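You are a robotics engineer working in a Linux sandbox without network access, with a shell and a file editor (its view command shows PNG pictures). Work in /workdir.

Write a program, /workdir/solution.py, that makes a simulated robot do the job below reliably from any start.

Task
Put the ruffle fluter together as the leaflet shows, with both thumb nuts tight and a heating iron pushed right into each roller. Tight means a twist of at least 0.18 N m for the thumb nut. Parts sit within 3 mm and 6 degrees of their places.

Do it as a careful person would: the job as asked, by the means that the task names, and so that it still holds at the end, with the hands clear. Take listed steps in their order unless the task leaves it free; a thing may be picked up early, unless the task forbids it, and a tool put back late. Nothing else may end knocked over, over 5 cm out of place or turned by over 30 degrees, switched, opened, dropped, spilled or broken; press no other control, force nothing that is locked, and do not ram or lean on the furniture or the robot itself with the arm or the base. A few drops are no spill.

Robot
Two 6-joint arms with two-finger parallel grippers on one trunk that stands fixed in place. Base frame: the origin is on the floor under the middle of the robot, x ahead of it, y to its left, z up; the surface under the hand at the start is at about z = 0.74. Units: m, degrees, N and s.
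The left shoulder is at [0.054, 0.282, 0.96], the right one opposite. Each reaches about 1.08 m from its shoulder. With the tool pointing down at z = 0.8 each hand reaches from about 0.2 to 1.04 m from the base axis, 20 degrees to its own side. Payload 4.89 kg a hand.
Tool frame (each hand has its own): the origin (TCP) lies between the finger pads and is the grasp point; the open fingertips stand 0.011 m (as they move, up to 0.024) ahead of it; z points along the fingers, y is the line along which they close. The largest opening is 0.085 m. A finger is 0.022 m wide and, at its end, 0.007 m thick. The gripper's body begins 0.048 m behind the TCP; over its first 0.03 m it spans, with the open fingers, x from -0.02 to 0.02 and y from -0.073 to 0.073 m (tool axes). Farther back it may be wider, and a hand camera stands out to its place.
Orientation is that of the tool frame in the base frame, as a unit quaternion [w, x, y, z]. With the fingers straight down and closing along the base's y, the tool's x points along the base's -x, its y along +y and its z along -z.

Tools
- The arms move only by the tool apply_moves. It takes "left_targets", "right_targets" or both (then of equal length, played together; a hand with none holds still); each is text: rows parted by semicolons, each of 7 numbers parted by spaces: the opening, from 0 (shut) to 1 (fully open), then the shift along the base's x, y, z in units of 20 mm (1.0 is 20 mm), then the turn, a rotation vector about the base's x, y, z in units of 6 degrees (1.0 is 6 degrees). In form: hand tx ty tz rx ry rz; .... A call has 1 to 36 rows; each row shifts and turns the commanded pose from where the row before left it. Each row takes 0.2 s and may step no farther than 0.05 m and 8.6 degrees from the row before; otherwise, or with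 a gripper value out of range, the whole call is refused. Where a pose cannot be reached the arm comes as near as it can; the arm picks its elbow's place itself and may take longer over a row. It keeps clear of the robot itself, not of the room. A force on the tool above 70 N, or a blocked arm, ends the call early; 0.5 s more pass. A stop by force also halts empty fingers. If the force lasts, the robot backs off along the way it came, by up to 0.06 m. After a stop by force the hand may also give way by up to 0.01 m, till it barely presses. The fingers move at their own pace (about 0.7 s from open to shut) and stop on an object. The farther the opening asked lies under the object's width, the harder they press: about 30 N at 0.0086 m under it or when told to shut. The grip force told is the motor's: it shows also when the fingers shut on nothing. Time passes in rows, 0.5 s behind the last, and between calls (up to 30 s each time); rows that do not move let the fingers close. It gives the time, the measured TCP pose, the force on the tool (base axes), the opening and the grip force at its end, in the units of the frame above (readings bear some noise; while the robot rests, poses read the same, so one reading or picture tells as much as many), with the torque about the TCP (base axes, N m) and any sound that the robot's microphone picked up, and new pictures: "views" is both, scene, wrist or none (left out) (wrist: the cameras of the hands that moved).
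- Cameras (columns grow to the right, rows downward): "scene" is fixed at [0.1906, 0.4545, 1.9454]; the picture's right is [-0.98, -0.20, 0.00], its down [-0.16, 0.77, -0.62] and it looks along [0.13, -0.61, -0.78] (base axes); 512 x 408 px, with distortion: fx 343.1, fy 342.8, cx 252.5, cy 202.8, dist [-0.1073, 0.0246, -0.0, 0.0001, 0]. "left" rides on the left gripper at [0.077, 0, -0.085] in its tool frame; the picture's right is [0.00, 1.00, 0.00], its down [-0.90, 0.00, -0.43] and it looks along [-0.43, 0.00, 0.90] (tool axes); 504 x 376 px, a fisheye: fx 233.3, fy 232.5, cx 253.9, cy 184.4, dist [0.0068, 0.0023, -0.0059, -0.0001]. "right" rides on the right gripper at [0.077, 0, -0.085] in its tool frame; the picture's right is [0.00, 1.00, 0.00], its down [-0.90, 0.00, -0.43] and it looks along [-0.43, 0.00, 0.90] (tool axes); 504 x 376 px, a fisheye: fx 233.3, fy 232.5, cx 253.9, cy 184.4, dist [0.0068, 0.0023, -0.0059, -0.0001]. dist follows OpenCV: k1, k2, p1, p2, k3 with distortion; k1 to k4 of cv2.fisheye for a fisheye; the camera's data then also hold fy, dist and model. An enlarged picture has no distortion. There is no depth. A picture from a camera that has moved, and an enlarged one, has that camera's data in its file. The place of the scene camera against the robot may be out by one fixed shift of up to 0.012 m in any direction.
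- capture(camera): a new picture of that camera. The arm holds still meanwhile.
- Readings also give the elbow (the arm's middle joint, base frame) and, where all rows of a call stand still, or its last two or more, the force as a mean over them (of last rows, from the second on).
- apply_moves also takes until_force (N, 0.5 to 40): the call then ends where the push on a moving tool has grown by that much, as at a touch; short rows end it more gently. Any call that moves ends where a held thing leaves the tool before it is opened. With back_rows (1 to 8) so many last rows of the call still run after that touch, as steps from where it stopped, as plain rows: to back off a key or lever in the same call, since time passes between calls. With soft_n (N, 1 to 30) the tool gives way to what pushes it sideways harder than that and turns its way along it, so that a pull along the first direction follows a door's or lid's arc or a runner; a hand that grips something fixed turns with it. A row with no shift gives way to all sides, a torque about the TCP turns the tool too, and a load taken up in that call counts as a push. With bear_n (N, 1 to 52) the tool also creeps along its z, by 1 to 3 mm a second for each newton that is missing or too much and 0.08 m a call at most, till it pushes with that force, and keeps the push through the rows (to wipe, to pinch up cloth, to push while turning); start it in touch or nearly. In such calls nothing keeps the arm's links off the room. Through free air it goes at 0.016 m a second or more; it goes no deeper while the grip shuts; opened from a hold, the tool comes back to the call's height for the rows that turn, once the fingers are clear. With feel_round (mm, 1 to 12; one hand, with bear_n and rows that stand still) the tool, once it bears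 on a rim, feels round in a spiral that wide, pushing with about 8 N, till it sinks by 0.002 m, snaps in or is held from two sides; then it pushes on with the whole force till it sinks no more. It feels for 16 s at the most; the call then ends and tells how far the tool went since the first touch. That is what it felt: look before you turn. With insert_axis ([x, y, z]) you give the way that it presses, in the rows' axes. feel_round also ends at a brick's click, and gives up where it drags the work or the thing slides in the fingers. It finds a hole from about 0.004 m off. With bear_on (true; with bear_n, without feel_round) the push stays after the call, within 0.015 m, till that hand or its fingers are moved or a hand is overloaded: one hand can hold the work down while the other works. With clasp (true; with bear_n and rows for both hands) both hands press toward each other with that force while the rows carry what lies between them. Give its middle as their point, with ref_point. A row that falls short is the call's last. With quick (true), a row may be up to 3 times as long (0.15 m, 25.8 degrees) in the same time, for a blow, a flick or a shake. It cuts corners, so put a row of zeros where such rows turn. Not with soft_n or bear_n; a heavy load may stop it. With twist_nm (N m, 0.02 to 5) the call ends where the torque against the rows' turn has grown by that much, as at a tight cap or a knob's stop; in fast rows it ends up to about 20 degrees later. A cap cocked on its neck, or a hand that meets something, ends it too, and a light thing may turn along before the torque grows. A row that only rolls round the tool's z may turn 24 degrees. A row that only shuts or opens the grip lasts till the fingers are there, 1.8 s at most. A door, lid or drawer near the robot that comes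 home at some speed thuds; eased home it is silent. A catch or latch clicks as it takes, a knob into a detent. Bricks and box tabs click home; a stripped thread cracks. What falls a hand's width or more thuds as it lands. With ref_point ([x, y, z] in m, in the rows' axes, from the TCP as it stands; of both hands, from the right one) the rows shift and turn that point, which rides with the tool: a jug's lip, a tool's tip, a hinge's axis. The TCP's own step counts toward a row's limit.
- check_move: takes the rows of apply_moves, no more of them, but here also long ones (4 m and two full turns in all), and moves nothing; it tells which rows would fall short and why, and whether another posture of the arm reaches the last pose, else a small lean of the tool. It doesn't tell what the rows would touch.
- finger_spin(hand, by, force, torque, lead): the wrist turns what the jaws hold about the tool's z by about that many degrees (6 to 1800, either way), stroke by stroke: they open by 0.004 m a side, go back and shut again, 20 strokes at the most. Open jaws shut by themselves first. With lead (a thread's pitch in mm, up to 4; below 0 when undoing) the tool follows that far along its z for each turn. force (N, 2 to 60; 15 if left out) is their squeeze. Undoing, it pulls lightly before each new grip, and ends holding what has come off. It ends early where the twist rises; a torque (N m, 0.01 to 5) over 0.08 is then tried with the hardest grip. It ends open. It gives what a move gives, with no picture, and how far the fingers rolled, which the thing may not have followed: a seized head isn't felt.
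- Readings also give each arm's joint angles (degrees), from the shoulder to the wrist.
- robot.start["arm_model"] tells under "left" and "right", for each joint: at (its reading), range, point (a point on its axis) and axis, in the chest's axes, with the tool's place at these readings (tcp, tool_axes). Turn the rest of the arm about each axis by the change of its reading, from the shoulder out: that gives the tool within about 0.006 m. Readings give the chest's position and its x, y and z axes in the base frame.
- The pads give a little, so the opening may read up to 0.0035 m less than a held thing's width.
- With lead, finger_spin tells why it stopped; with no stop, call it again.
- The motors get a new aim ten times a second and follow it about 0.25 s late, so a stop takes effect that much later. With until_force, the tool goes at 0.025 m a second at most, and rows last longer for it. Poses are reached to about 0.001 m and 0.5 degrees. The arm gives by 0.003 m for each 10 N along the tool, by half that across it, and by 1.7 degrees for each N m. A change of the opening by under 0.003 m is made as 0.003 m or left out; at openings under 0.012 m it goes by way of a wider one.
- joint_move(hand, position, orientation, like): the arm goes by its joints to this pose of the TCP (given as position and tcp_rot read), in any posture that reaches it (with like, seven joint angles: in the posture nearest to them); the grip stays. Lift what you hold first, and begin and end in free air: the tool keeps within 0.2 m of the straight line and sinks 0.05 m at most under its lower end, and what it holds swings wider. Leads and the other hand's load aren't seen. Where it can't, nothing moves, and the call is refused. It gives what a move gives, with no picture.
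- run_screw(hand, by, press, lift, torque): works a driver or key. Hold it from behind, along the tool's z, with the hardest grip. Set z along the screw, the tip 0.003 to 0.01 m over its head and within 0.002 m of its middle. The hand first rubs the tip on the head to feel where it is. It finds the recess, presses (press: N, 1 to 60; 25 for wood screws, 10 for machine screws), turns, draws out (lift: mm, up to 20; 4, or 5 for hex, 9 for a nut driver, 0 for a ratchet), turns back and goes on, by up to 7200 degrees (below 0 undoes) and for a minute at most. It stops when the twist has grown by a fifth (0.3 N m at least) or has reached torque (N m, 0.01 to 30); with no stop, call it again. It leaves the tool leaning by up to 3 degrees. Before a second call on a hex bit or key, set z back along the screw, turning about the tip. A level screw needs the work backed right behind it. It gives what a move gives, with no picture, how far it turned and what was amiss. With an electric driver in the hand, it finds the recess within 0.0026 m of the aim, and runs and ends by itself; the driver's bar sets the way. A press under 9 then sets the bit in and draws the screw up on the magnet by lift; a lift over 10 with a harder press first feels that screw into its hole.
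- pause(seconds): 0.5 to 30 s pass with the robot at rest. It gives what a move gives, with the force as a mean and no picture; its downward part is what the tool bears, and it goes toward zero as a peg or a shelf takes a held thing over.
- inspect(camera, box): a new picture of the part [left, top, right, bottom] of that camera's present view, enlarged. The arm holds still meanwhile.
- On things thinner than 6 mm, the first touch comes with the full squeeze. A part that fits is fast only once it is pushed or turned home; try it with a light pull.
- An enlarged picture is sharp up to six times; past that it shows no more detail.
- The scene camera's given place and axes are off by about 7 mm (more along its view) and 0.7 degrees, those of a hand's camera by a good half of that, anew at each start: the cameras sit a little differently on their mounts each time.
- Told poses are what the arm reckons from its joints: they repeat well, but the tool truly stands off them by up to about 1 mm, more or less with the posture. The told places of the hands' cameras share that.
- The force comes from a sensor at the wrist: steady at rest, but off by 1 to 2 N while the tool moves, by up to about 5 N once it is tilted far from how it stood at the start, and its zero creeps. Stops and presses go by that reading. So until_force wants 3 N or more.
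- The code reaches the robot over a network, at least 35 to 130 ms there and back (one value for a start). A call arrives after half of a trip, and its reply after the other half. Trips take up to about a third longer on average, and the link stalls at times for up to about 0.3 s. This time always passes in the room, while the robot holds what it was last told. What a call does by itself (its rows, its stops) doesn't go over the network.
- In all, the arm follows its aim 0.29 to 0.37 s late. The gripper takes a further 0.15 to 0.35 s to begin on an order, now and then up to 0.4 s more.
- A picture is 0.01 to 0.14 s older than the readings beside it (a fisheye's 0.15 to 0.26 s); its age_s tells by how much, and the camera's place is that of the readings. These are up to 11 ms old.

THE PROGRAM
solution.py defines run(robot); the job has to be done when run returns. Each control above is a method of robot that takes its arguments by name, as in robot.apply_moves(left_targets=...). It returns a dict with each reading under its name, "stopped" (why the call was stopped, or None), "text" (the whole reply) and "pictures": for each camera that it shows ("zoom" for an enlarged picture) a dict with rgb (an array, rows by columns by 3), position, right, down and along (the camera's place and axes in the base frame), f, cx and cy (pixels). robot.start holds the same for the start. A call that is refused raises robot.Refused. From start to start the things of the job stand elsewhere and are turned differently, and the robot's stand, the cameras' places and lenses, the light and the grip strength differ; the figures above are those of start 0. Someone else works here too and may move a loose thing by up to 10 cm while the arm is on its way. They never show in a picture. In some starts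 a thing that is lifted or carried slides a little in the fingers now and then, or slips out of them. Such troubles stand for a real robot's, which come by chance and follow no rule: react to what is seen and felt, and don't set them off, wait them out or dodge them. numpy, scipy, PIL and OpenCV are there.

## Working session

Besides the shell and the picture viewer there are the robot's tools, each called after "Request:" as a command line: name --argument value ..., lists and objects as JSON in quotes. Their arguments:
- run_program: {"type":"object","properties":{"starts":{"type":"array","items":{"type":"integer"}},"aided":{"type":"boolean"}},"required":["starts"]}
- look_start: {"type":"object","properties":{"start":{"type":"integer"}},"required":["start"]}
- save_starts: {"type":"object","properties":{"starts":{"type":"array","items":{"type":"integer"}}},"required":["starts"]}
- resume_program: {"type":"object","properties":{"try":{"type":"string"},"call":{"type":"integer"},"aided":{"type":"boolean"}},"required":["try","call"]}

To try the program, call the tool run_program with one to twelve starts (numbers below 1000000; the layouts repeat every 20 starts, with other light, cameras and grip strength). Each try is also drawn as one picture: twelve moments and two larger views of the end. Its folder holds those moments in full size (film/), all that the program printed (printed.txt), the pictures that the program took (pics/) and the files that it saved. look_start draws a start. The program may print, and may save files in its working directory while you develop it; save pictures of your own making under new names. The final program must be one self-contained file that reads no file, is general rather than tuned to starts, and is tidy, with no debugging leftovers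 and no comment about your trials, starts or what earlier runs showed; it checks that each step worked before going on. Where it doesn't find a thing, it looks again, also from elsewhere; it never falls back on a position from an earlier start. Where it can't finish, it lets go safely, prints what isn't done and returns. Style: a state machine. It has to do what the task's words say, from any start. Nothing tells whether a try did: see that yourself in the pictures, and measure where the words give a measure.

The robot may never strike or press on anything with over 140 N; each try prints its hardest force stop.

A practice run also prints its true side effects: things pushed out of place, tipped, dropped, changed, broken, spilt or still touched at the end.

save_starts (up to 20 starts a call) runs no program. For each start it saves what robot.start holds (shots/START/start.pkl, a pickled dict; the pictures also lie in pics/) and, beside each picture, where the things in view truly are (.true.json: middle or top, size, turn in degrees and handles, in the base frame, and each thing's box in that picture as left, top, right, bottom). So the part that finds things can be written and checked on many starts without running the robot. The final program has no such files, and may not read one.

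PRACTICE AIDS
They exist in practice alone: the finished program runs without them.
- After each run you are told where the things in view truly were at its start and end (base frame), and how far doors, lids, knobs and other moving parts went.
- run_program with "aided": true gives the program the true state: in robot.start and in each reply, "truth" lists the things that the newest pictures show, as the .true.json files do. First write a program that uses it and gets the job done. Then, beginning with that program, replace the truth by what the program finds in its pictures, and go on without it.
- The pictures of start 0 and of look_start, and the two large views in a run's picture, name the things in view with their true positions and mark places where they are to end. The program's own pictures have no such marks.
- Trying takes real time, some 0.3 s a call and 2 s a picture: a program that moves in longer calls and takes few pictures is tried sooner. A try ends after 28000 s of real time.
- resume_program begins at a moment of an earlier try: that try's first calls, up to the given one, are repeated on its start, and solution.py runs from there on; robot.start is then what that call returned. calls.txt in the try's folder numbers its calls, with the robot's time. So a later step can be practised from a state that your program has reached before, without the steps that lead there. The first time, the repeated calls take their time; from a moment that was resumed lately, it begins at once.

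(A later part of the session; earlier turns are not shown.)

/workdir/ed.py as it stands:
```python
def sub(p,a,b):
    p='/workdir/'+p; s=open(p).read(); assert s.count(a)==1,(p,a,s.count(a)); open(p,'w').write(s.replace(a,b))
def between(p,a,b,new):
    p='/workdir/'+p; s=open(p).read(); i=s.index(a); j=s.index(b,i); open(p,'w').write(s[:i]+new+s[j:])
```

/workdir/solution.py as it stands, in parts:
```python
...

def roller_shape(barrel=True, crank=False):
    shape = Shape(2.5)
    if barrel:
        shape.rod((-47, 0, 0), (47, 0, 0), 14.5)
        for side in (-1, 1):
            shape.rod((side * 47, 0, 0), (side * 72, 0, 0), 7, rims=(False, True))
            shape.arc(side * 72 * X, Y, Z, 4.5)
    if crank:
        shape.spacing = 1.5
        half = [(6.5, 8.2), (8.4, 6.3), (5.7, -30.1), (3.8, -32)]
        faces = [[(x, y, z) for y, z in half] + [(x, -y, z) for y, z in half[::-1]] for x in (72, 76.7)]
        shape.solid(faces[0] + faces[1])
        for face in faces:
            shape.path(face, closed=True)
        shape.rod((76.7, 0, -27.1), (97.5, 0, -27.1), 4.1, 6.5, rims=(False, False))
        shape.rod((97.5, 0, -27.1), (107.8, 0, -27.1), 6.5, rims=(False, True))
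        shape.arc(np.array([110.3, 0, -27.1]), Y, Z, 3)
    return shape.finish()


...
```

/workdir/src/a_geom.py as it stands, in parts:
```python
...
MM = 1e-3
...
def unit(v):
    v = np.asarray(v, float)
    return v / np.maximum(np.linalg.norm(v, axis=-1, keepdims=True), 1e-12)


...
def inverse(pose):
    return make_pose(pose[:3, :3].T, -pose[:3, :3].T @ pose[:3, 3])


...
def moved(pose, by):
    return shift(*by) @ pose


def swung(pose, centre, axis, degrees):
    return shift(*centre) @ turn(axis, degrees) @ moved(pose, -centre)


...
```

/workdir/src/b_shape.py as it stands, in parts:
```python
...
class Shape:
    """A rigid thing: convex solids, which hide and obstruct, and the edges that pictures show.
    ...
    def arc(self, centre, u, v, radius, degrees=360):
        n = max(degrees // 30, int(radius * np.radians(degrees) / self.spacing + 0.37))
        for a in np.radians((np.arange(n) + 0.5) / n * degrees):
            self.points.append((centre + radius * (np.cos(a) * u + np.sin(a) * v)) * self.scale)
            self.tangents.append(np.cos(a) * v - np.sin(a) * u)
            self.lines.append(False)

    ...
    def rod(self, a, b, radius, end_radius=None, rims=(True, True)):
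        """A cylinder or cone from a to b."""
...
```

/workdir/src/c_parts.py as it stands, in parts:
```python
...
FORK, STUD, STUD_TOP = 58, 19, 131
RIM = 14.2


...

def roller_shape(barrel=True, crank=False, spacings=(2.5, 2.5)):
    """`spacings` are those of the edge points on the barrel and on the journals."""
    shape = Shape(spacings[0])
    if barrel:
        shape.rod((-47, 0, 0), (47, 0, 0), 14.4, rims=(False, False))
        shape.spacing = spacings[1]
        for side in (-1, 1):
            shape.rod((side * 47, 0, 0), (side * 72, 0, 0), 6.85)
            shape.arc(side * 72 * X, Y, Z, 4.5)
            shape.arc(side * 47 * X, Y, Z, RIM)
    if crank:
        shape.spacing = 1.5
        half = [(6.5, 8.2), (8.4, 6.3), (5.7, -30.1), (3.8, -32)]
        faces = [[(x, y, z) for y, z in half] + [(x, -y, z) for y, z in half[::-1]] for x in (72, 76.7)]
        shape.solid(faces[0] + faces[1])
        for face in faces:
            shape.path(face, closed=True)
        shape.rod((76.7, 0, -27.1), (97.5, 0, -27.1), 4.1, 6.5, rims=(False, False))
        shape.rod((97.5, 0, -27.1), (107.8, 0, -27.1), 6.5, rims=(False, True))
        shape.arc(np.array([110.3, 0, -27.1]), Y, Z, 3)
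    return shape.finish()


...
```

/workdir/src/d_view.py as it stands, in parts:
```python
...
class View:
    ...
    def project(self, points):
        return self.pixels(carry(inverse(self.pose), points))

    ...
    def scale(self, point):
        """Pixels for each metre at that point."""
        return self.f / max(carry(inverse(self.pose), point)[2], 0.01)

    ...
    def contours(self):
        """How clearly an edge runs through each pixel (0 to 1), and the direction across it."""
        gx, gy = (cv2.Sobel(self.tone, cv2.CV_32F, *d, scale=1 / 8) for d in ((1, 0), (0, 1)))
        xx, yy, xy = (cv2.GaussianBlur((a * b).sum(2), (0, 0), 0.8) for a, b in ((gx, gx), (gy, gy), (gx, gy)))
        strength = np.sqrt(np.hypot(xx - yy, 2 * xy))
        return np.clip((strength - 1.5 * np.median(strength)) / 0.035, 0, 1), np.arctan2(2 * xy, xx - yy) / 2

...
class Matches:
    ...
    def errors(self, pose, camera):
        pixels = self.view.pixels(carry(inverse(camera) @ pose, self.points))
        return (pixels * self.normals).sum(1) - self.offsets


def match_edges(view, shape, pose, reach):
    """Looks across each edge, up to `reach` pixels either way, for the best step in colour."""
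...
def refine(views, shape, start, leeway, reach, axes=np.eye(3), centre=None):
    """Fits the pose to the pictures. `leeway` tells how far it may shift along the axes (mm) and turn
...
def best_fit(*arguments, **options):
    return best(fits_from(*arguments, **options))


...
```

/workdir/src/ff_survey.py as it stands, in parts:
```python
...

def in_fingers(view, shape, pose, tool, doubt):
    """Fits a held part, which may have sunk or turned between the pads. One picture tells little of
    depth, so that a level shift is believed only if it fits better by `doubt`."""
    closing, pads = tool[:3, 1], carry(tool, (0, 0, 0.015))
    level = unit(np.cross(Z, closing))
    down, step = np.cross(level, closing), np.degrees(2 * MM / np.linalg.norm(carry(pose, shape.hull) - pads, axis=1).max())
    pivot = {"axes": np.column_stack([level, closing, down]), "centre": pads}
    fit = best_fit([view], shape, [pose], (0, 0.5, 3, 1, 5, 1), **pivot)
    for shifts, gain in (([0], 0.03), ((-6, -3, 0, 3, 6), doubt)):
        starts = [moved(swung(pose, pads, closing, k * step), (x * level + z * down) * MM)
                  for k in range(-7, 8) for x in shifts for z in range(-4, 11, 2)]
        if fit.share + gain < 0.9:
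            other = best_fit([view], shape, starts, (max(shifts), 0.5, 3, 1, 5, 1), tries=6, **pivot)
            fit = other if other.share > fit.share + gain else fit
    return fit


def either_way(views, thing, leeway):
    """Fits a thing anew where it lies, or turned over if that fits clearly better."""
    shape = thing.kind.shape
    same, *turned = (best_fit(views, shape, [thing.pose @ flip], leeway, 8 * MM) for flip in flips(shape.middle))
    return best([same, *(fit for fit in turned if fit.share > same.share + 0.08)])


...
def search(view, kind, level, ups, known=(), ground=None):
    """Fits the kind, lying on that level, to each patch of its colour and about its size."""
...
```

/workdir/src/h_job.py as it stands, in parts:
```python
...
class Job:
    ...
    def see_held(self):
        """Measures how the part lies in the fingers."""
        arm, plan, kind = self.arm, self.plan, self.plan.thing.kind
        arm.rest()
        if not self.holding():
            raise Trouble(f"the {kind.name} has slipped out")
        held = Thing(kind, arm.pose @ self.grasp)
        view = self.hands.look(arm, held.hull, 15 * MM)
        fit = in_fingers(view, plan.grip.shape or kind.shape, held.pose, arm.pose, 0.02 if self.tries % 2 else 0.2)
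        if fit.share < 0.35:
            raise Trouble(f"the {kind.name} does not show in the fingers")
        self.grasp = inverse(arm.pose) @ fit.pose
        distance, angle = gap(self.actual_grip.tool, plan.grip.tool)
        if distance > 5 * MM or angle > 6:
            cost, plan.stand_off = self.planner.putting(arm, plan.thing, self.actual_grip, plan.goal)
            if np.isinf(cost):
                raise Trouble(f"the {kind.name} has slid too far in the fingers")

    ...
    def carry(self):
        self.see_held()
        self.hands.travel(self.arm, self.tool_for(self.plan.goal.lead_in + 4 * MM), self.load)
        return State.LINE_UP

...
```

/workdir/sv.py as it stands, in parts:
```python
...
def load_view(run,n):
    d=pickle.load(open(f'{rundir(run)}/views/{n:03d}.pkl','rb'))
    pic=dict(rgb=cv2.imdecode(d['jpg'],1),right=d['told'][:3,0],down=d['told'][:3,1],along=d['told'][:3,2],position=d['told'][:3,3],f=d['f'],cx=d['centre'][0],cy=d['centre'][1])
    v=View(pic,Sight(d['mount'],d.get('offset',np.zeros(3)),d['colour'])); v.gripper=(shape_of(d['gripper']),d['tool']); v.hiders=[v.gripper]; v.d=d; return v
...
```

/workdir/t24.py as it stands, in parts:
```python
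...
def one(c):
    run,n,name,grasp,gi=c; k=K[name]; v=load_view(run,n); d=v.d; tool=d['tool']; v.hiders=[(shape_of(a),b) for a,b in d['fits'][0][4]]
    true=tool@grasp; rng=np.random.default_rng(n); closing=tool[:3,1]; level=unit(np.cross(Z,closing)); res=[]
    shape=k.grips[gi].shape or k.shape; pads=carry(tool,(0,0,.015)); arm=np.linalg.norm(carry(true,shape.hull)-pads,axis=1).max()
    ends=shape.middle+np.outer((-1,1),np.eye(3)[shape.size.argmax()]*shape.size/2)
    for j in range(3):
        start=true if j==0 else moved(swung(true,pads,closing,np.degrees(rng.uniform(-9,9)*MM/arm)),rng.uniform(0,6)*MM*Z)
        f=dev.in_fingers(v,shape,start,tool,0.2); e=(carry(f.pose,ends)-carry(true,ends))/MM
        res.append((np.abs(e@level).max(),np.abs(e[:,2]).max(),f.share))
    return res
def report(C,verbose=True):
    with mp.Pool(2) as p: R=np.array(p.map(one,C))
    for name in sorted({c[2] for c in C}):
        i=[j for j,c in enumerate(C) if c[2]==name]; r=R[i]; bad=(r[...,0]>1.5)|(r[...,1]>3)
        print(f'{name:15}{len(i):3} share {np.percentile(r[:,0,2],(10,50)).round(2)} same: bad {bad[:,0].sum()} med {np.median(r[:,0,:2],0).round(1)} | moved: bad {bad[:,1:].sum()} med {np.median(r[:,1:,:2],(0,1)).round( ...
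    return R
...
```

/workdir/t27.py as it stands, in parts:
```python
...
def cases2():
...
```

```bash
cd /workdir; cat > t28.py <<'E'
from t27 import *
import collections
sh=roller_shape(spacings=(5,1.2)); D=collections.defaultdict(list)
for run,n,name,grasp,gi in [c for c in cases2() if 'plain' in c[2]]:
    v=load_view(run,n); tool=v.d['tool']; closing=tool[:3,1]; level=unit(np.cross(Z,closing))
    p=refine([v],sh,tool@grasp,(0,1,0,1,0,1),1.2*MM,np.column_stack([level,closing,np.cross(level,closing)]))
    m=match_edges(v,sh,p,3.5); e=m.errors(p,v.pose); sg=np.sign(carry(inverse(p),v.eye)[0]); W=carry(p,m.points); px=v.project(W)
    columns,rows=np.round(px).astype(int).T; ask=np.abs(np.sin(v.contours[1][rows,columns]-np.arctan2(m.normals[:,1],m.normals[:,0])))
    c=v.project(carry(p,m.points*X)); out=np.sign(((px-c)*m.normals).sum(1)); sc=np.array([v.scale(w) for w in W])
    for q,ei,w,o,s,a in zip(m.points/MM,e,m.weights,out,sc,ask):
        x=round(q[0]*sg,2); r=round(np.hypot(*q[1:]),1); end=abs(x) in(47,72)
        D[(x if end else 'near' if x>0 else 'far',r)].append((-ei*o/s/MM,w,abs(ei)<max(1.2,.3*MM*s),a<.42))
for k,v in sorted(D.items(),key=str):
    v=np.array(v); print(k,len(v),'outward mm',np.percentile(v[v[:,1]>.3,0],(25,50,75)).round(2),'w',v[:,1].mean().round(2),'in tol',v[:,2].mean().round(2),'aligned',v[:,3].mean().round(2),'good',(v[:,1]*v[:,2]*v[:,3]).mean().round(2))
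E
python3 t28.py
```

```text
('far', np.float64(14.4)) 582 outward mm [-0.11  0.18  0.42] w 1.0 in tol 0.75 aligned 0.95 good 0.71
('far', np.float64(6.8)) 419 outward mm [-0.19 -0.    0.14] w 0.99 in tol 0.83 aligned 0.81 good 0.7
('near', np.float64(14.4)) 536 outward mm [-0.21  0.14  0.34] w 0.99 in tol 0.75 aligned 0.95 good 0.7
('near', np.float64(6.8)) 1302 outward mm [-0.1   0.02  0.12] w 0.97 in tol 0.89 aligned 0.88 good 0.79
(np.float64(-47.0), np.float64(14.2)) 1153 outward mm [-0.47  0.    0.36] w 0.98 in tol 0.64 aligned 0.41 good 0.29
(np.float64(-72.0), np.float64(6.8)) 629 outward mm [-0.47 -0.05  0.22] w 0.99 in tol 0.7 aligned 0.8 good 0.62
(np.float64(47.0), np.float64(14.2)) 1885 outward mm [-0.43 -0.07  0.28] w 0.96 in tol 0.56 aligned 0.38 good 0.24
(np.float64(47.0), np.float64(6.8)) 635 outward mm [-0.36 -0.13  0.14] w 0.96 in tol 0.69 aligned 0.53 good 0.35
(np.float64(72.0), np.float64(4.5)) 609 outward mm [-0.32  0.    0.2 ] w 0.97 in tol 0.69 aligned 0.67 good 0.5
(np.float64(72.0), np.float64(6.8)) 960 outward mm [-0.41 -0.08  0.15] w 0.95 in tol 0.59 aligned 0.66 good 0.42
```

```bash
cd /workdir; python3 - <<'E'
from ed import *
between('src/c_parts.py','def roller_shape(','    if crank:','''def roller_shape(barrel=True, crank=False):
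    shape = Shape(3.2)
    if barrel:
        shape.rod((-47, 0, 0), (47, 0, 0), 14.5)
        shape.spacing = 1.6
        for side in (-1, 1):
            shape.rod((side * 47, 0, 0), (side * 72, 0, 0), 6.85, rims=(False, True))
            shape.arc(side * 72 * X, Y, Z, 4.5)
''')
sub('src/c_parts.py','\nRIM = 14.2','')
between('src/ff_survey.py','def in_fingers(','def either_way(','''def in_fingers(view, shape, pose, tool, doubt):
    """Fits a held part, which may have sunk or turned between the pads. One picture tells little of
    depth, so that a slide is believed only if it fits better by `doubt`, and a level one by twice that."""
    closing, pads = tool[:3, 1], carry(tool, (0, 0, 0.015))
    level = unit(np.cross(Z, closing))
    down, step = np.cross(level, closing), np.degrees(2 * MM / np.linalg.norm(carry(pose, shape.hull) - pads, axis=1).max())
    pivot = {"axes": np.column_stack([level, closing, down]), "centre": pads}
    pose = refine([view], shape, pose, (0, 0.5, 0, 1, 0, 1), 2 * MM, **pivot)
    fit = best_fit([view], shape, [pose], (0, 0.5, 3, 1, 5, 1), rough=0.7 * MM, **pivot)
    for shifts, gain in (([0], doubt), ((-6, -3, 0, 3, 6), 2 * doubt)):
        starts = [moved(swung(pose, pads, closing, k * step), (x * level + z * down) * MM)
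                  for k in range(-7, 8) for x in shifts for z in range(-4, 11, 2)]
        if fit.share + gain < 0.92:
            other = best_fit([view], shape, starts, (max(shifts), 0.5, 3, 1, 5, 1), rough=MM, tries=6, **pivot)
            fit = other if other.share > fit.share + gain else fit
    return fit


''')
sub('t24.py','tool,0.2)','tool,0.1)')
sub('src/h_job.py','0.02 if self.tries % 2 else 0.2','0.02 if self.tries % 2 else 0.1')
E
cat > t29.py <<'E'
from t27 import *
import t24
C=[c for c in cases2() if re.search(sys.argv[1],c[2]) and load_view(c[0],c[1]).d['state']=='line_up']; report(C)
E
time OMP_NUM_THREADS=1 python3 t29.py .
```

```text
crank roller    20 share [0.5  0.62] same: bad 2 med [0.1 1.4] | moved: bad 28 med [0.3 4.1] [('/022/23', 48), ('/022/23', 53)]
double bearing  34 share [0.78 0.89] same: bad 2 med [0.  0.8] | moved: bad 4 med [0.3 0.8] [('/022/27', 61), ('023/111', 66)]
feed block      11 share [0.6  0.85] same: bad 2 med [0.1 0.5] | moved: bad 3 med [0.5 0.4] [('/022/32', 84), ('023/115', 156)]
half bearing    62 share [0.75 0.9 ] same: bad 5 med [0.1 0.7] | moved: bad 18 med [0.5 0.9] [('/022/27', 38), ('/022/29', 69), ('023/108', 130), ('023/115', 39), ('023/119', 47)]
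heating iron    28 share [0.81 0.86] same: bad 2 med [0.1 0.8] | moved: bad 10 med [0.1 0.9] [('/022/32', 92), ('/022/36', 106)]
plain roller    15 share [0.53 0.62] same: bad 4 med [0.  1.8] | moved: bad 13 med [0.2 2.6] [('/022/27', 78), ('/022/29', 53), ('023/113', 70), ('027/111', 25)]
rubber buffer   31 share [0.81 0.86] same: bad 2 med [0.1 1. ] | moved: bad 7 med [0.4 0.8] [('/022/27', 94), ('023/119', 131)]
thumb nut       25 share [0.76 0.86] same: bad 2 med [0.2 0.9] | moved: bad 1 med [0.4 1. ] [('/022/32', 76), ('023/119', 149)]
yoke            10 share [0.69 0.8 ] same: bad 0 med [0. 1.] | moved: bad 8 med [0.2 1.8] []
real	9m20.204s
user	17m14.381s
sys	0m2.187s
```

```bash
cd /workdir && ls && cat dbg_opts.py && wc -l src/*.py && cat build.py && cat dbg.py
```

```text
build.py
chk.py
dbg.py
dbg_opts.py
dev.py
drops.py
ed.py
exp1.py
fit_frame.py
fit_frame2.py
fit_frame3.py
fit_parts.py
lg.sh
lib0.py
models_dev.py
mont.py
ortho.py
pics
runs
shots
slides.py
solution.py
src
start0
sv.py
t1.py
t10.py
t11.py
t12.py
t13.py
t14.py
t15.py
t16.py
t17.py
t18.py
t19.py
t2.py
t20.py
t21.py
t22.py
t23.py
t24.py
t25.py
t26.py
t27.py
t28.py
t29.py
t3.py
t4.py
t5.py
t6.py
t7.py
t8.py
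t9.py
t_survey.py
tile.py
tl.py
tri.py
truth.py
v
DBG.update(most_time=2600, more=1, resumes=[('023_start113',682),('023_start111',376)])
   95 src/a_geom.py
  136 src/b_shape.py
  180 src/c_parts.py
  147 src/cc_kinds.py
  332 src/d_view.py
  170 src/e_arm.py
  227 src/f_scene.py
  255 src/ff_survey.py
  175 src/g_plan.py
  321 src/h_job.py
 2038 total
import sys,glob
def build(extra=None,out='/workdir/solution.py',only=None):
    fs=sorted(glob.glob('/workdir/src/*.py'))
    s=''.join(open(f).read() for f in fs if only is None or f.split('/')[-1][0] in only)
    if extra: s+='\n\n'+open(extra).read()
    open(out,'w').write(s.rstrip('\n')+'\n')
if __name__=='__main__':
    build(sys.argv[1] if len(sys.argv)>1 else None,only=sys.argv[2] if len(sys.argv)>2 else None)
# ---- development harness (not part of the final program)
import pickle, time, os
DBG = dict(stop_after=None, resume=None)
exec(open('/workdir/dbg_opts.py').read())
class Spy:
    def __init__(s, robot): s.robot, s.calls, s.clock = robot, 0, 0
    def __getattr__(s, k):
        f = getattr(s.robot, k)
        if not callable(f) or k == 'Refused': return f
        def call(**a):
            r = f(**a); s.calls += 1
            if 'clock' in r: s.clock = r['clock']
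            if 'left_force' in r: s.last = r
            if 'truth' in r and r['truth'] and 'truths' in s.__dict__: s.truths.update({(t['name'], *t['centre']): t for t in r['truth']})
            if r.get('stopped') or k == 'finger_spin':
                side = a.get('hand') or ('left' if 'left_targets' in a else 'right')
                log('   stop', s.calls, side, r[side + '_position'], r.get('stopped'), (r['fingers rolled'], r['strokes']) if k == 'finger_spin' else '')
            return r
        return call
LOG = []
def log(*a):
    with open('log.txt', 'a') as f: f.write(' '.join(str(x) for x in a) + '\n')
def r1(v, k=1): return np.round(np.asarray(v, float), k).tolist()
def show(p): v = untwist(p); return r1(np.r_[v[:3] / MM, np.degrees(v[3:])])
SHAPES = {id(k.shape): k.name for k in (FRAME, RACK, HALF, DOUBLE, BUFFER, CRANK, PLAIN, YOKE, NUT, FEED, IRON, CRANK_ARM)}
SHAPES.update({id(g.shape): k.name for k in (IRON, HALF, DOUBLE, BUFFER) for g in k.grips})
def name_of(shape):
    return SHAPES.get(id(shape)) or next(('gripper', o) for o in range(88) if gripper_shape(o, True) is shape)
_look = Arm.look
VIEWS = []
def look(self, point, radius):
    v = _look(self, point, radius); v.n = len(VIEWS); v.call = self.robot.calls; v.fits = []; v.state = STATE[0]; v.side = self.side; v.tool = self.pose
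    VIEWS.append(v); return v
Arm.look = look
_fits_from = fits_from
def fits_from(views, shape, starts, *a, **k):
    fits = _fits_from(views, shape, starts, *a, **k); fit = best(fits)
    for v in views:
        if hasattr(v, 'fits'): v.fits.append((name_of(shape), fit.pose, fit.share, starts[0], [(name_of(s), p) for s, p in v.hiders]))
    if STATE[0] not in ('survey', 'seek'): log('   fit', views[0].n, name_of(shape), 'share', round(fit.share, 2), 'merit', round(fit.merit), 'vs start', r1(k.get('axes', np.eye(3)).T @ (carry(fit.pose, shape.middle) - carry(starts[0], shape.middle)) / MM), r1(k.get('axes', np.eye(3)).T @ np.degrees(untwist(fit.pose @ inverse(starts[0]))[3:])))
    return fits
SAVED = [0]
def flush(final=False):
    os.makedirs('views', exist_ok=True)
    for v in VIEWS[SAVED[0]:]:
        pickle.dump(dict(jpg=cv2.imencode('.png', v.rgb.astype(np.uint8))[1] if DBG.get('png') else cv2.imencode('.jpg', v.rgb.astype(np.uint8), [1, 97, cv2.IMWRITE_JPEG_SAMPLING_FACTOR, cv2.IMWRITE_JPEG_SAMPLING_FACTOR_444])[1], told=v.told, f=v.f, centre=v.centre, mount=v.sight.mount, offset=v.sight.offset, colour=v.sight.table_colour,
                         fits=v.fits, state=v.state, side=v.side, tool=v.tool, gripper=name_of(v.gripper[0]), call=v.call), open(f'views/{v.n:03d}.pkl', 'wb'))
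    for k in range(SAVED[0], len(VIEWS)): VIEWS[k] = None
    SAVED[0] = len(VIEWS)
STATE = ['']; LOST = ['']; N0 = []
def snapshot(job):
    sc = job.scene
    th = lambda t: t and (t.kind.name, t.pose, t.quality)
    return dict(frame=th(sc.frame), rack=th(sc.rack), loose=[th(t) for t in sc.loose], fitted={s.name: th(t) for s, t in sc.fitted.items()},
                ground=sc.ground and sc.ground.__dict__, workplace=sc.workplace, sights=[(a.sight.mount, a.sight.table_colour, a.told_camera, a.asked) for a in job.hands.arms], offsets=[a.sight.offset for a in job.hands.arms], driven=job.driven, rounds=job.surveyor.rounds)
def restore(job, d):
    K = {k.name: k for k in (FRAME, RACK, HALF, DOUBLE, BUFFER, CRANK, PLAIN, YOKE, NUT, FEED, IRON)}
    th = lambda t: t and Thing(K[t[0]], t[1], t[2]); sc = job.scene
    sc.frame, sc.rack, sc.loose = th(d['frame']), th(d['rack']), [th(t) for t in d['loose']]
    sc.fitted = {s: th(d['fitted'][s.name]) for s in sc.steps if s.name in d['fitted']}
    sc.ground = Ground.__new__(Ground); sc.ground.__dict__.update(d['ground']); sc.workplace = d['workplace']
    for a, (m, c, t, asked) in zip(job.hands.arms, d['sights']): a.sight.mount, a.sight.table_colour, a.told_camera, a.asked = m, c, t, asked
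    job.surveyor.rounds = d['rounds']; job.driven = d.get('driven')
    for a, o in zip(job.hands.arms, d.get('offsets', ())): a.sight.offset = o
def wrap(name):
    f = getattr(Job, name)
    def g(self):
        STATE[0] = name; t0 = time.process_time(); spy = self.robot
        if name == 'survey' and DBG['resume']:
            restore(self, pickle.load(open(DBG['resume'], 'rb'))); DBG['resume'] = None
            if not DBG.get('resume_survey'): return State.CHOOSE
        if name == 'drag': log('   drag from', r1(self.plan.thing.middle / MM))
        if name == 'seek': LOST[0] = self.lost.kind.name; spy.truths = {}
        if name == 'choose':
            os.makedirs('snap', exist_ok=True); pickle.dump(snapshot(self), open(f'snap/{spy.calls}.pkl', 'wb'))
            N0.append(len(self.scene.fitted))
            if N0[-1] - N0[0] >= DBG.get('more', 99) or spy.clock > DBG.get('most_time', 1500) or DBG['stop_after'] is not None and len(self.scene.fitted) >= DBG['stop_after']: return State.FINISH
        log(name.upper(), 'call', spy.calls, 'view', len(VIEWS), 't', getattr(spy, 'clock', 0), self.scene.undone[0].name if name == 'choose' and self.scene.undone else '')
        try:
            return f(self)
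        except Exception as e:
            log('   !!!', type(e).__name__, e); raise
        finally:
            p, sc = self.plan, self.scene
            if name == 'seek':
                for t in getattr(spy, 'truths', {}).values():
                    if LOST[0].split()[0] in t['name']: log('   true', t['name'], t['centre'], t.get('yaw'), t.get('tilt'))
                for t in sc.loose[-1:]: log('   last loose', t.kind.name, r1(t.middle, 4), 'up', r1(t.pose[2, :3], 2), 'q', round(t.quality, 2))
            if name == 'survey' and sc.frame:
                for a in self.hands.arms: log('   mount', a.side, show(a.sight.mount), r1(a.sight.offset / MM))
                for t in [sc.frame, sc.rack, *sc.loose]: t and log('   ', t.kind.name, r1(t.middle, 4), 'yaw', round(heading(t.pose[:3, 0]), 1), 'up', r1(t.pose[2, :3], 2), 'q', round(t.quality, 2))
            if name == 'choose' and p:
                log('   plan', p.arm.side, p.thing.kind.name, r1(p.thing.middle, 3), '->', p.goal.name, 'tilts', round(angle_between(-Z, (p.thing.pose @ p.grip.tool)[:3, 2])), round(angle_between(-Z, (p.goal.place @ p.grip.tool)[:3, 2])),
                    'grip', r1(p.grip.tool[:3, 3] / MM), r1(p.grip.tool[:3, 0], 2), 'open', r1(p.opening / MM), 'standoff', r1(p.stand_off / MM), 'cost', r1(p.cost), 'goalcost', r1(p.goal.cost), 'cpu', r1(time.process_time() - t0))
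            if name in ('pick', 'carry', 'line_up') and self.grasp is not None:
                log('   opening', r1(p.arm.opening / MM), 'grasp vs nominal (tool axes)', r1((carry(self.grasp, p.thing.kind.shape.middle) - carry(inverse(p.grip.tool), p.thing.kind.shape.middle)) / MM), show(self.grasp @ p.grip.tool)[3:])
            flush()
    setattr(Job, name, g)
_carry = Job.carry
RNG = [None]
def carry_or_drop(self):
    RNG[0] = RNG[0] or np.random.default_rng(int(abs(self.robot.start['left_position'][0]) * 1e5 + abs(self.robot.start['right_position'][1]) * 1e7) + DBG.get('seed', 0))
    rng, arm, kind = RNG[0], self.arm, self.plan.thing.kind
    p = DBG.get('drop', 0); p = p.get(kind.name, p.get('', 0)) if isinstance(p, dict) else p
    if rng.random() > p or self.moves > DBG.get('drop_moves', 1): return _carry(self)
    poses, last = [], arm.pose
    for w in self.hands.route(arm, self.tool_for(self.plan.goal.lead_in + 4 * MM), self.load):
        poses += arm.way(last, w, 0.04); last = w
    k = int(rng.integers(0, len(poses))); rows, last = [], arm.pose
    poses = (poses + [poses[-1]] * 3)[:k + 3][-36:] if k + 3 <= 36 else poses[:36]
    for i, pose in enumerate(poses):
        spin = Rotation.from_matrix(pose[:3, :3] @ last[:3, :3].T).as_rotvec(degrees=True)
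        o = arm.asked if i < len(poses) - 3 else min(FULL_OPENING, self.plan.grip.width + 8 * MM)
        rows.append(' '.join(f'{v:.5f}' for v in (o / FULL_OPENING, *(pose[:3, 3] - last[:3, 3]) / 0.02, *spin / 6))); last = pose
    arm.read(self.robot.apply_moves(**{arm.side + '_targets': ';'.join(rows)})); arm.still = False; arm.rest()
    log('   DROP', kind.name, 'at', r1(self.held_pose[:3, 3] / MM, 0)); arm.set_opening(arm.asked)
    raise Trouble('dropped on purpose')
Job.carry = carry_or_drop
for _s in State:
    if _s is not State.END: wrap(_s.name.lower())
_examine = Surveyor.examine
def examine(self, guess):
    t = _examine(self, guess)
    log('   examine', len(VIEWS), guess.kind.name, r1(guess.middle, 3), round(guess.quality, 2), '->', t.kind.name, r1(t.middle, 3), r1(t.pose[2, :3], 2), round(t.quality, 2)); return t
Surveyor.examine = examine
_centre = Arm.trim
def trim(self, pose, within=0.4 * MM):
    _centre(self, pose, within)
    if STATE[0] == 'centre': log('   trim miss', r1((self.pose - pose)[:3, 3] / MM, 2), 'y', r1(self.pose[1, 3] / MM))
Arm.trim = trim
_short = Job.short_of_goal
def short(self):
    p = self.plan; now = inverse(self.fluter) @ p.arm.pose @ self.grasp
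    log('   at', r1((now - p.goal.place)[:3, 3] / MM), show(now @ inverse(p.goal.place))[3:], 'force', r1(self.robot.last[p.arm.side + '_force'])); return _short(self)
Job.short_of_goal = short
def run(robot):
    t0 = time.time(); spy = Spy(robot)
    if DBG.get('resumes'):
        clock = robot.start['clock']; import re
        for run_, call_ in DBG['resumes']:
            t = float(re.search(rf'CHOOSE call {call_} view \d+ t ([\d.]+)', open(f'/workdir/runs/{run_}/log.txt').read())[1])
            if abs(t - clock) < 3: DBG['resume'] = f'/workdir/runs/{run_}/snap/{call_}.pkl'
    if DBG['resume']:
        first = pickle.load(open(DBG.get('start') or os.path.dirname(DBG['resume']) + '/../start.pkl', 'rb'))
        spy.start = {**first, **robot.start, 'pictures': first['pictures']}
    pickle.dump(spy.start, open('start.pkl', 'wb'))
    job = Job(spy); job.run()
    print('calls', spy.calls, 'views', len(VIEWS), 'clock', spy.clock, 'real', round(time.time() - t0))
```

```bash
cd /workdir && cat src/h_job.py
```

```text
# ---------------------------------------------------------------- the job

SQUEEZE = 9 * MM        # how far under a part's width the fingers are driven
TIGHT = 0.28            # N m, for a thumb nut
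PITCH = 1.0             # mm, of the studs
MOST_MOVES = 16         # moves and setbacks for one step


class State(enum.Enum):
    SURVEY = enum.auto()
    SEEK = enum.auto()
    CHOOSE = enum.auto()
    PICK = enum.auto()
    DRAG = enum.auto()
    CARRY = enum.auto()
    LINE_UP = enum.auto()
    INSERT = enum.auto()
    CENTRE = enum.auto()
    TIGHTEN = enum.auto()
    LET_GO = enum.auto()
    CHECK = enum.auto()
    RECOVER = enum.auto()
    FINISH = enum.auto()
    END = enum.auto()


class Job:
    """The state machine. Each state is a method of its name, which gives the next state."""

    def __init__(self, robot):
        self.robot, self.scene = robot, Scene()
        self.hands = Hands(robot, self.scene)
        self.surveyor, self.planner = Surveyor(self.hands), Planner(self.hands)
        self.plan = None
        self.grasp = None       # the pose of the held part in the tool's axes
        self.fluter = None      # the pose of the frame as the working hand last saw it
        self.lost = None        # a part that is no longer where it was last known
        self.driven = None      # the name of the step whose part the hand has just driven home
        self.moves = self.tries = 0

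    def run(self):
        state = State.SURVEY
        while state is not State.END:
            try:
                state = getattr(self, state.name.lower())()
            except (Trouble, self.robot.Refused) as trouble:
                print(f"{state.name}: {trouble}")
                self.moves += 1
                state = (State.END if state is State.FINISH
                         else State.FINISH if self.moves > MOST_MOVES + 3 else State.RECOVER)
        undone = [step.name for step in self.scene.undone]
        print("Not done: " + ", ".join(undone) if undone else "The fluter is put together.")

    # ---- what the states share

    @property
    def arm(self):
        return self.plan.arm

    @property
    def load(self):
        return [(self.plan.thing.kind.shape, self.grasp)]

    @property
    def way_in(self):
        return self.fluter[:3, :3] @ self.plan.goal.way_in

    @property
    def held_pose(self):
        """The held part's pose in the fluter's axes."""
        return inverse(self.fluter) @ self.arm.pose @ self.grasp

    @property
    def actual_grip(self):
        return replace(self.plan.grip, tool=inverse(self.grasp))

    def holding(self):
        return self.grasp is not None and -4.5 * MM < self.arm.opening - self.plan.grip.width < 2 * MM

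    def tool_for(self, before):
        """The tool pose that puts the held part that far before its goal."""
        return self.fluter @ self.plan.goal.before(before) @ inverse(self.grasp)

    def short_of_goal(self):
        return self.plan.goal.short_by(self.held_pose)

    def frame_in(self, view):
        """The frame's pose as that picture shows it; the hand's own errors drop out against it."""
        known, hiders = self.scene.frame.pose, view.hiders
        view.hiders = [body for body in hiders if body[0] is not FRAME.shape]
        fit = best_fit([view], FRAME.shape, [known], (1.5, 1.5, 0, 0, 0, 0), tries=1)
        view.hiders = hiders
        return fit.pose if fit.share > 0.5 and gap(fit.pose, known)[0] < 3 * MM else known

    def seen_on_way(self, views):
        """Measures how far the part has got on the way to its goal, in the first picture that shows it
        clearly or else in the best. Gives whether it shows there."""
        thing, goal, most = self.plan.thing, self.plan.goal, 0.45
        for view in views:
            self.fluter = self.frame_in(view)
            starts = [self.fluter @ goal.before(distance) @ spin for distance in np.arange(-2 * MM, goal.lead_in, 2 * MM)
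                      for spin in (all_round(X) if thing.kind is CRANK else [np.eye(4)])]
            fit = best_fit([view], thing.kind.shape, starts, (*(1 + 2 * abs(goal.way_in)), 3, 3, 3),
                           axes=self.fluter[:3, :3], tries=4)
            if fit.share > most:
                most, pose = fit.share, inverse(self.fluter) @ fit.pose
                if goal.is_under_way(pose):
                    pose[:3, 3] = goal.before(goal.short_by(pose))[:3, 3]
                thing.pose = self.scene.frame.pose @ pose
            if most > 0.62:
                break
        return most > 0.45

    def see_held(self):
        """Measures how the part lies in the fingers."""
        arm, plan, kind = self.arm, self.plan, self.plan.thing.kind
        arm.rest()
        if not self.holding():
            raise Trouble(f"the {kind.name} has slipped out")
        held = Thing(kind, arm.pose @ self.grasp)
        view = self.hands.look(arm, held.hull, 15 * MM)
        fit = in_fingers(view, plan.grip.shape or kind.shape, held.pose, arm.pose, 0.02 if self.tries % 2 else 0.1)
        if fit.share < 0.35:
            raise Trouble(f"the {kind.name} does not show in the fingers")
        self.grasp = inverse(arm.pose) @ fit.pose
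        distance, angle = gap(self.actual_grip.tool, plan.grip.tool)
        if distance > 5 * MM or angle > 6:
            cost, plan.stand_off = self.planner.putting(arm, plan.thing, self.actual_grip, plan.goal)
            if np.isinf(cost):
                raise Trouble(f"the {kind.name} has slid too far in the fingers")

    def lay_down(self):
        """Lays the held part on a free spot, or else on what is under it."""
        arm, plan = self.arm, self.plan
        rest = self.moves <= MOST_MOVES + 1 and self.planner.rest_for_held(arm, plan.thing, self.actual_grip)
        if rest:
            plan.goal = rest
            self.hands.travel(arm, self.tool_for(rest.lead_in), self.load)
        arm.feel(at_height(arm.pose, self.scene.level), 5)

    def release(self, back):
        """Opens the fingers and draws them off in that direction."""
        arm, plan = self.arm, self.plan
        plan.thing.pose, self.grasp = arm.pose @ self.grasp, None
        arm.set_opening(max(arm.opening, plan.grip.width + LET_GO))
        arm.go(moved(arm.pose, back * 0.03), step=0.015)

    # ---- the states

    def survey(self):
        self.surveyor.survey()
        return State.CHOOSE

    def seek(self):
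        lost, self.lost = self.lost, None
        self.surveyor.seek(lost.kind, lost.middle)
        return State.SURVEY if self.scene.lacks(lost.kind) else State.CHOOSE

    def choose(self):
        """Ticks off the present step if its part is home, or else plans the next move towards it."""
        scene, self.plan = self.scene, None
        if not scene.undone:
            return State.FINISH
        step = scene.undone[0]
        for thing in scene.on_the_way(step):
            home = any(variant.is_home(scene.in_fluter(thing)) for variant in step.variants())
            if home and (step.may_slide or self.driven == step.name):
                scene.loose.remove(thing)
                scene.fitted[step] = Thing(step.kind, scene.frame.pose @ step.place)
                self.moves = 0
                return State.CHOOSE
        if self.moves >= MOST_MOVES:
            return State.FINISH
        self.moves += 1
        self.plan, self.driven = self.planner.next_move(step), None
        return State.PICK

    def pick(self):
        arm, thing, grip = self.arm, self.plan.thing, self.plan.grip
        shape, known = thing.kind.shape, thing.pose
        under_way = self.plan.goal.is_under_way(self.scene.in_fluter(thing))
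        arm.asked = min(self.plan.opening, FULL_OPENING)
        self.hands.travel(arm, known @ grip.tool @ shift(z=-HOVER))
        view = self.hands.look(arm, thing.middle, shape.radius + 12 * MM, without=thing)
        self.fluter, self.tries = self.scene.frame.pose, 0
        if under_way:
            self.seen_on_way([view])
        else:
            fit = either_way([view], thing, FLAT)
            if fit.share < 0.45:
                raise Trouble(f"the {thing.kind.name} is not where it was seen")
            thing.pose = fit.pose
        distance, angle = gap(known, thing.pose)
        if distance > 4 * MM or angle > 7 and thing.kind is not NUT:
            return State.CHOOSE
        pose = self.fluter @ self.scene.in_fluter(thing)
        tool = pose @ grip.tool
        arm.go(tool @ shift(z=-0.8 * HOVER), step=0.01)
        if arm.feel(tool, 6):
            arm.go(tool @ shift(z=-HOVER), step=0.01)
            raise Trouble(f"the fingers met something on their way to the {thing.kind.name}")
        if self.plan.goal.name == IN_THE_OPEN:
            return State.DRAG
        arm.trim(tool)
        arm.set_opening(grip.width - SQUEEZE)
        self.grasp = inverse(arm.pose) @ pose
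        self.grasp = moved(self.grasp, (inverse(grip.tool) - self.grasp)[:3, 3] * Y)
        self.scene.loose.remove(thing)
        if not self.holding():
            raise Trouble(f"the fingers did not shut on the {thing.kind.name}")
        if under_way:
            return State.INSERT
        arm.go(moved(arm.pose, 0.03 * Z), step=0.01)
        return State.CARRY

    def drag(self):
        arm, thing = self.arm, self.plan.thing
        way = (self.scene.frame.pose @ self.plan.goal.place - thing.pose)[:3, 3]
        arm.set_opening(0)
        if not arm.feel(moved(arm.pose, -0.016 * Z), 4):
            raise Trouble(f"the fingers did not come down on the {thing.kind.name}")
        arm.move(moved(arm.pose, way), step=4 * MM, bear_n=5, insert_axis=[0, 0, -1])
        arm.go(moved(arm.pose, 0.03 * Z), step=0.01)
        thing.pose = moved(thing.pose, way)
        return State.RECOVER

    def carry(self):
        self.see_held()
        self.hands.travel(self.arm, self.tool_for(self.plan.goal.lead_in + 4 * MM), self.load)
        return State.LINE_UP

    def line_up(self):
        arm, goal = self.arm, self.plan.goal
        self.see_held()
        if goal.name != FREE_SPOT:
            held = Thing(goal.kind, arm.pose @ self.grasp)
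            view = self.hands.look(arm, held.middle, max(goal.kind.shape.radius + 8 * MM, 40 * MM))
            view.hiders.append(held.body)
            self.fluter = self.frame_in(view)
        arm.trim(self.tool_for(goal.lead_in))
        return State.INSERT

    def insert(self):
        arm, goal, stand_off = self.arm, self.plan.goal, self.plan.stand_off
        enough = 10 * MM if goal.screwed else stand_off + (6 if goal.may_slide else 2.5) * MM
        aim = self.tool_for(stand_off or -6 * MM)
        arm.feel(aim, 8)
        if self.holding() and self.short_of_goal() > enough and not goal.may_slide and goal.kind is not IRON:
            arm.wriggle(self.way_in)
        if not self.holding():
            raise Trouble(f"the {goal.kind.name} has slipped out")
        if self.short_of_goal() < enough:
            return State.TIGHTEN if goal.screwed else State.CENTRE if goal.centred else State.LET_GO
        self.tries += 1
        arm.go(moved(arm.pose, (self.short_of_goal() - goal.lead_in - 2 * MM) * self.way_in), step=0.01)
        if self.tries > 3:
            raise Trouble(f"the {goal.kind.name} does not go in")
        return State.LINE_UP

    def centre(self):
        """Feels for both ends of a roller's play and leaves it midway, so that the next bearings pass its barrel."""
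        arm, along = self.arm, self.fluter[:3, 0]
        start, ends = moved(arm.pose, 0.5 * MM * Z), []
        for side in (1, -1):
            arm.move(moved(start, side * 6 * MM * along), step=0.6 * MM, until_force=4)
            ends.append((arm.pose - start)[:3, 3] @ along)
        arm.trim(moved(start, np.mean(ends) * along), 0.25 * MM)
        return State.LET_GO

    def tighten(self):
        """Takes the nut anew, square to its stud, and spins it down until the twist is reached."""
        arm, plan = self.arm, self.plan
        short = self.short_of_goal()
        arm.set_opening(plan.grip.width + LET_GO)
        self.grasp = inverse(plan.grip.tool)
        arm.trim(self.tool_for(short))
        if not any(arm.spin(TIGHT, PITCH) for _ in range(5)):
            raise Trouble("the thumb nut does not get tight")
        return State.LET_GO

    def let_go(self):
        self.scene.loose.append(self.plan.thing)
        self.driven = self.plan.goal.name
        self.release(-self.way_in)
        return State.CHECK

    def check(self):
        """Measures where the part has come to rest. A bearing that stays up sits on the barrel of a
        roller, which then has to be centred again."""
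        scene, goal, thing = self.scene, self.plan.goal, self.plan.thing
        thing.pose = scene.frame.pose @ goal.place
        views = self.hands.looks_at(thing, 0.2, 0.025, [self.way_in])
        if not self.seen_on_way(itertools.islice(views, 3)):
            raise Trouble(f"the {thing.kind.name} is not to be seen in its place")
        rollers = [step for step in scene.fitted if step.centred]
        if rollers and goal.may_slide and thing.kind is not BUFFER and goal.short_by(scene.in_fluter(thing)) > 8 * MM:
            scene.loose.append(scene.fitted.pop(rollers[-1]))
        return State.CHOOSE

    def recover(self):
        """Frees the hand, and notes where the part that it was after has to be sought."""
        if self.grasp is not None:
            self.arm.rest()
            under_way = self.plan.goal.is_under_way(self.held_pose)
            if self.holding() and not under_way:
                self.lay_down()
            self.release(-self.way_in if under_way else Z)
        if self.plan:
            self.lost, self.plan = self.plan.thing, None
            if self.lost in self.scene.loose:
                self.scene.loose.remove(self.lost)
        return State.FINISH if self.moves >= MOST_MOVES else State.SEEK if self.lost else State.SURVEY

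    def finish(self):
        for arm in self.hands.arms:
            self.hands.park(arm)
        return State.END


def run(robot):
    Job(robot).run()
```

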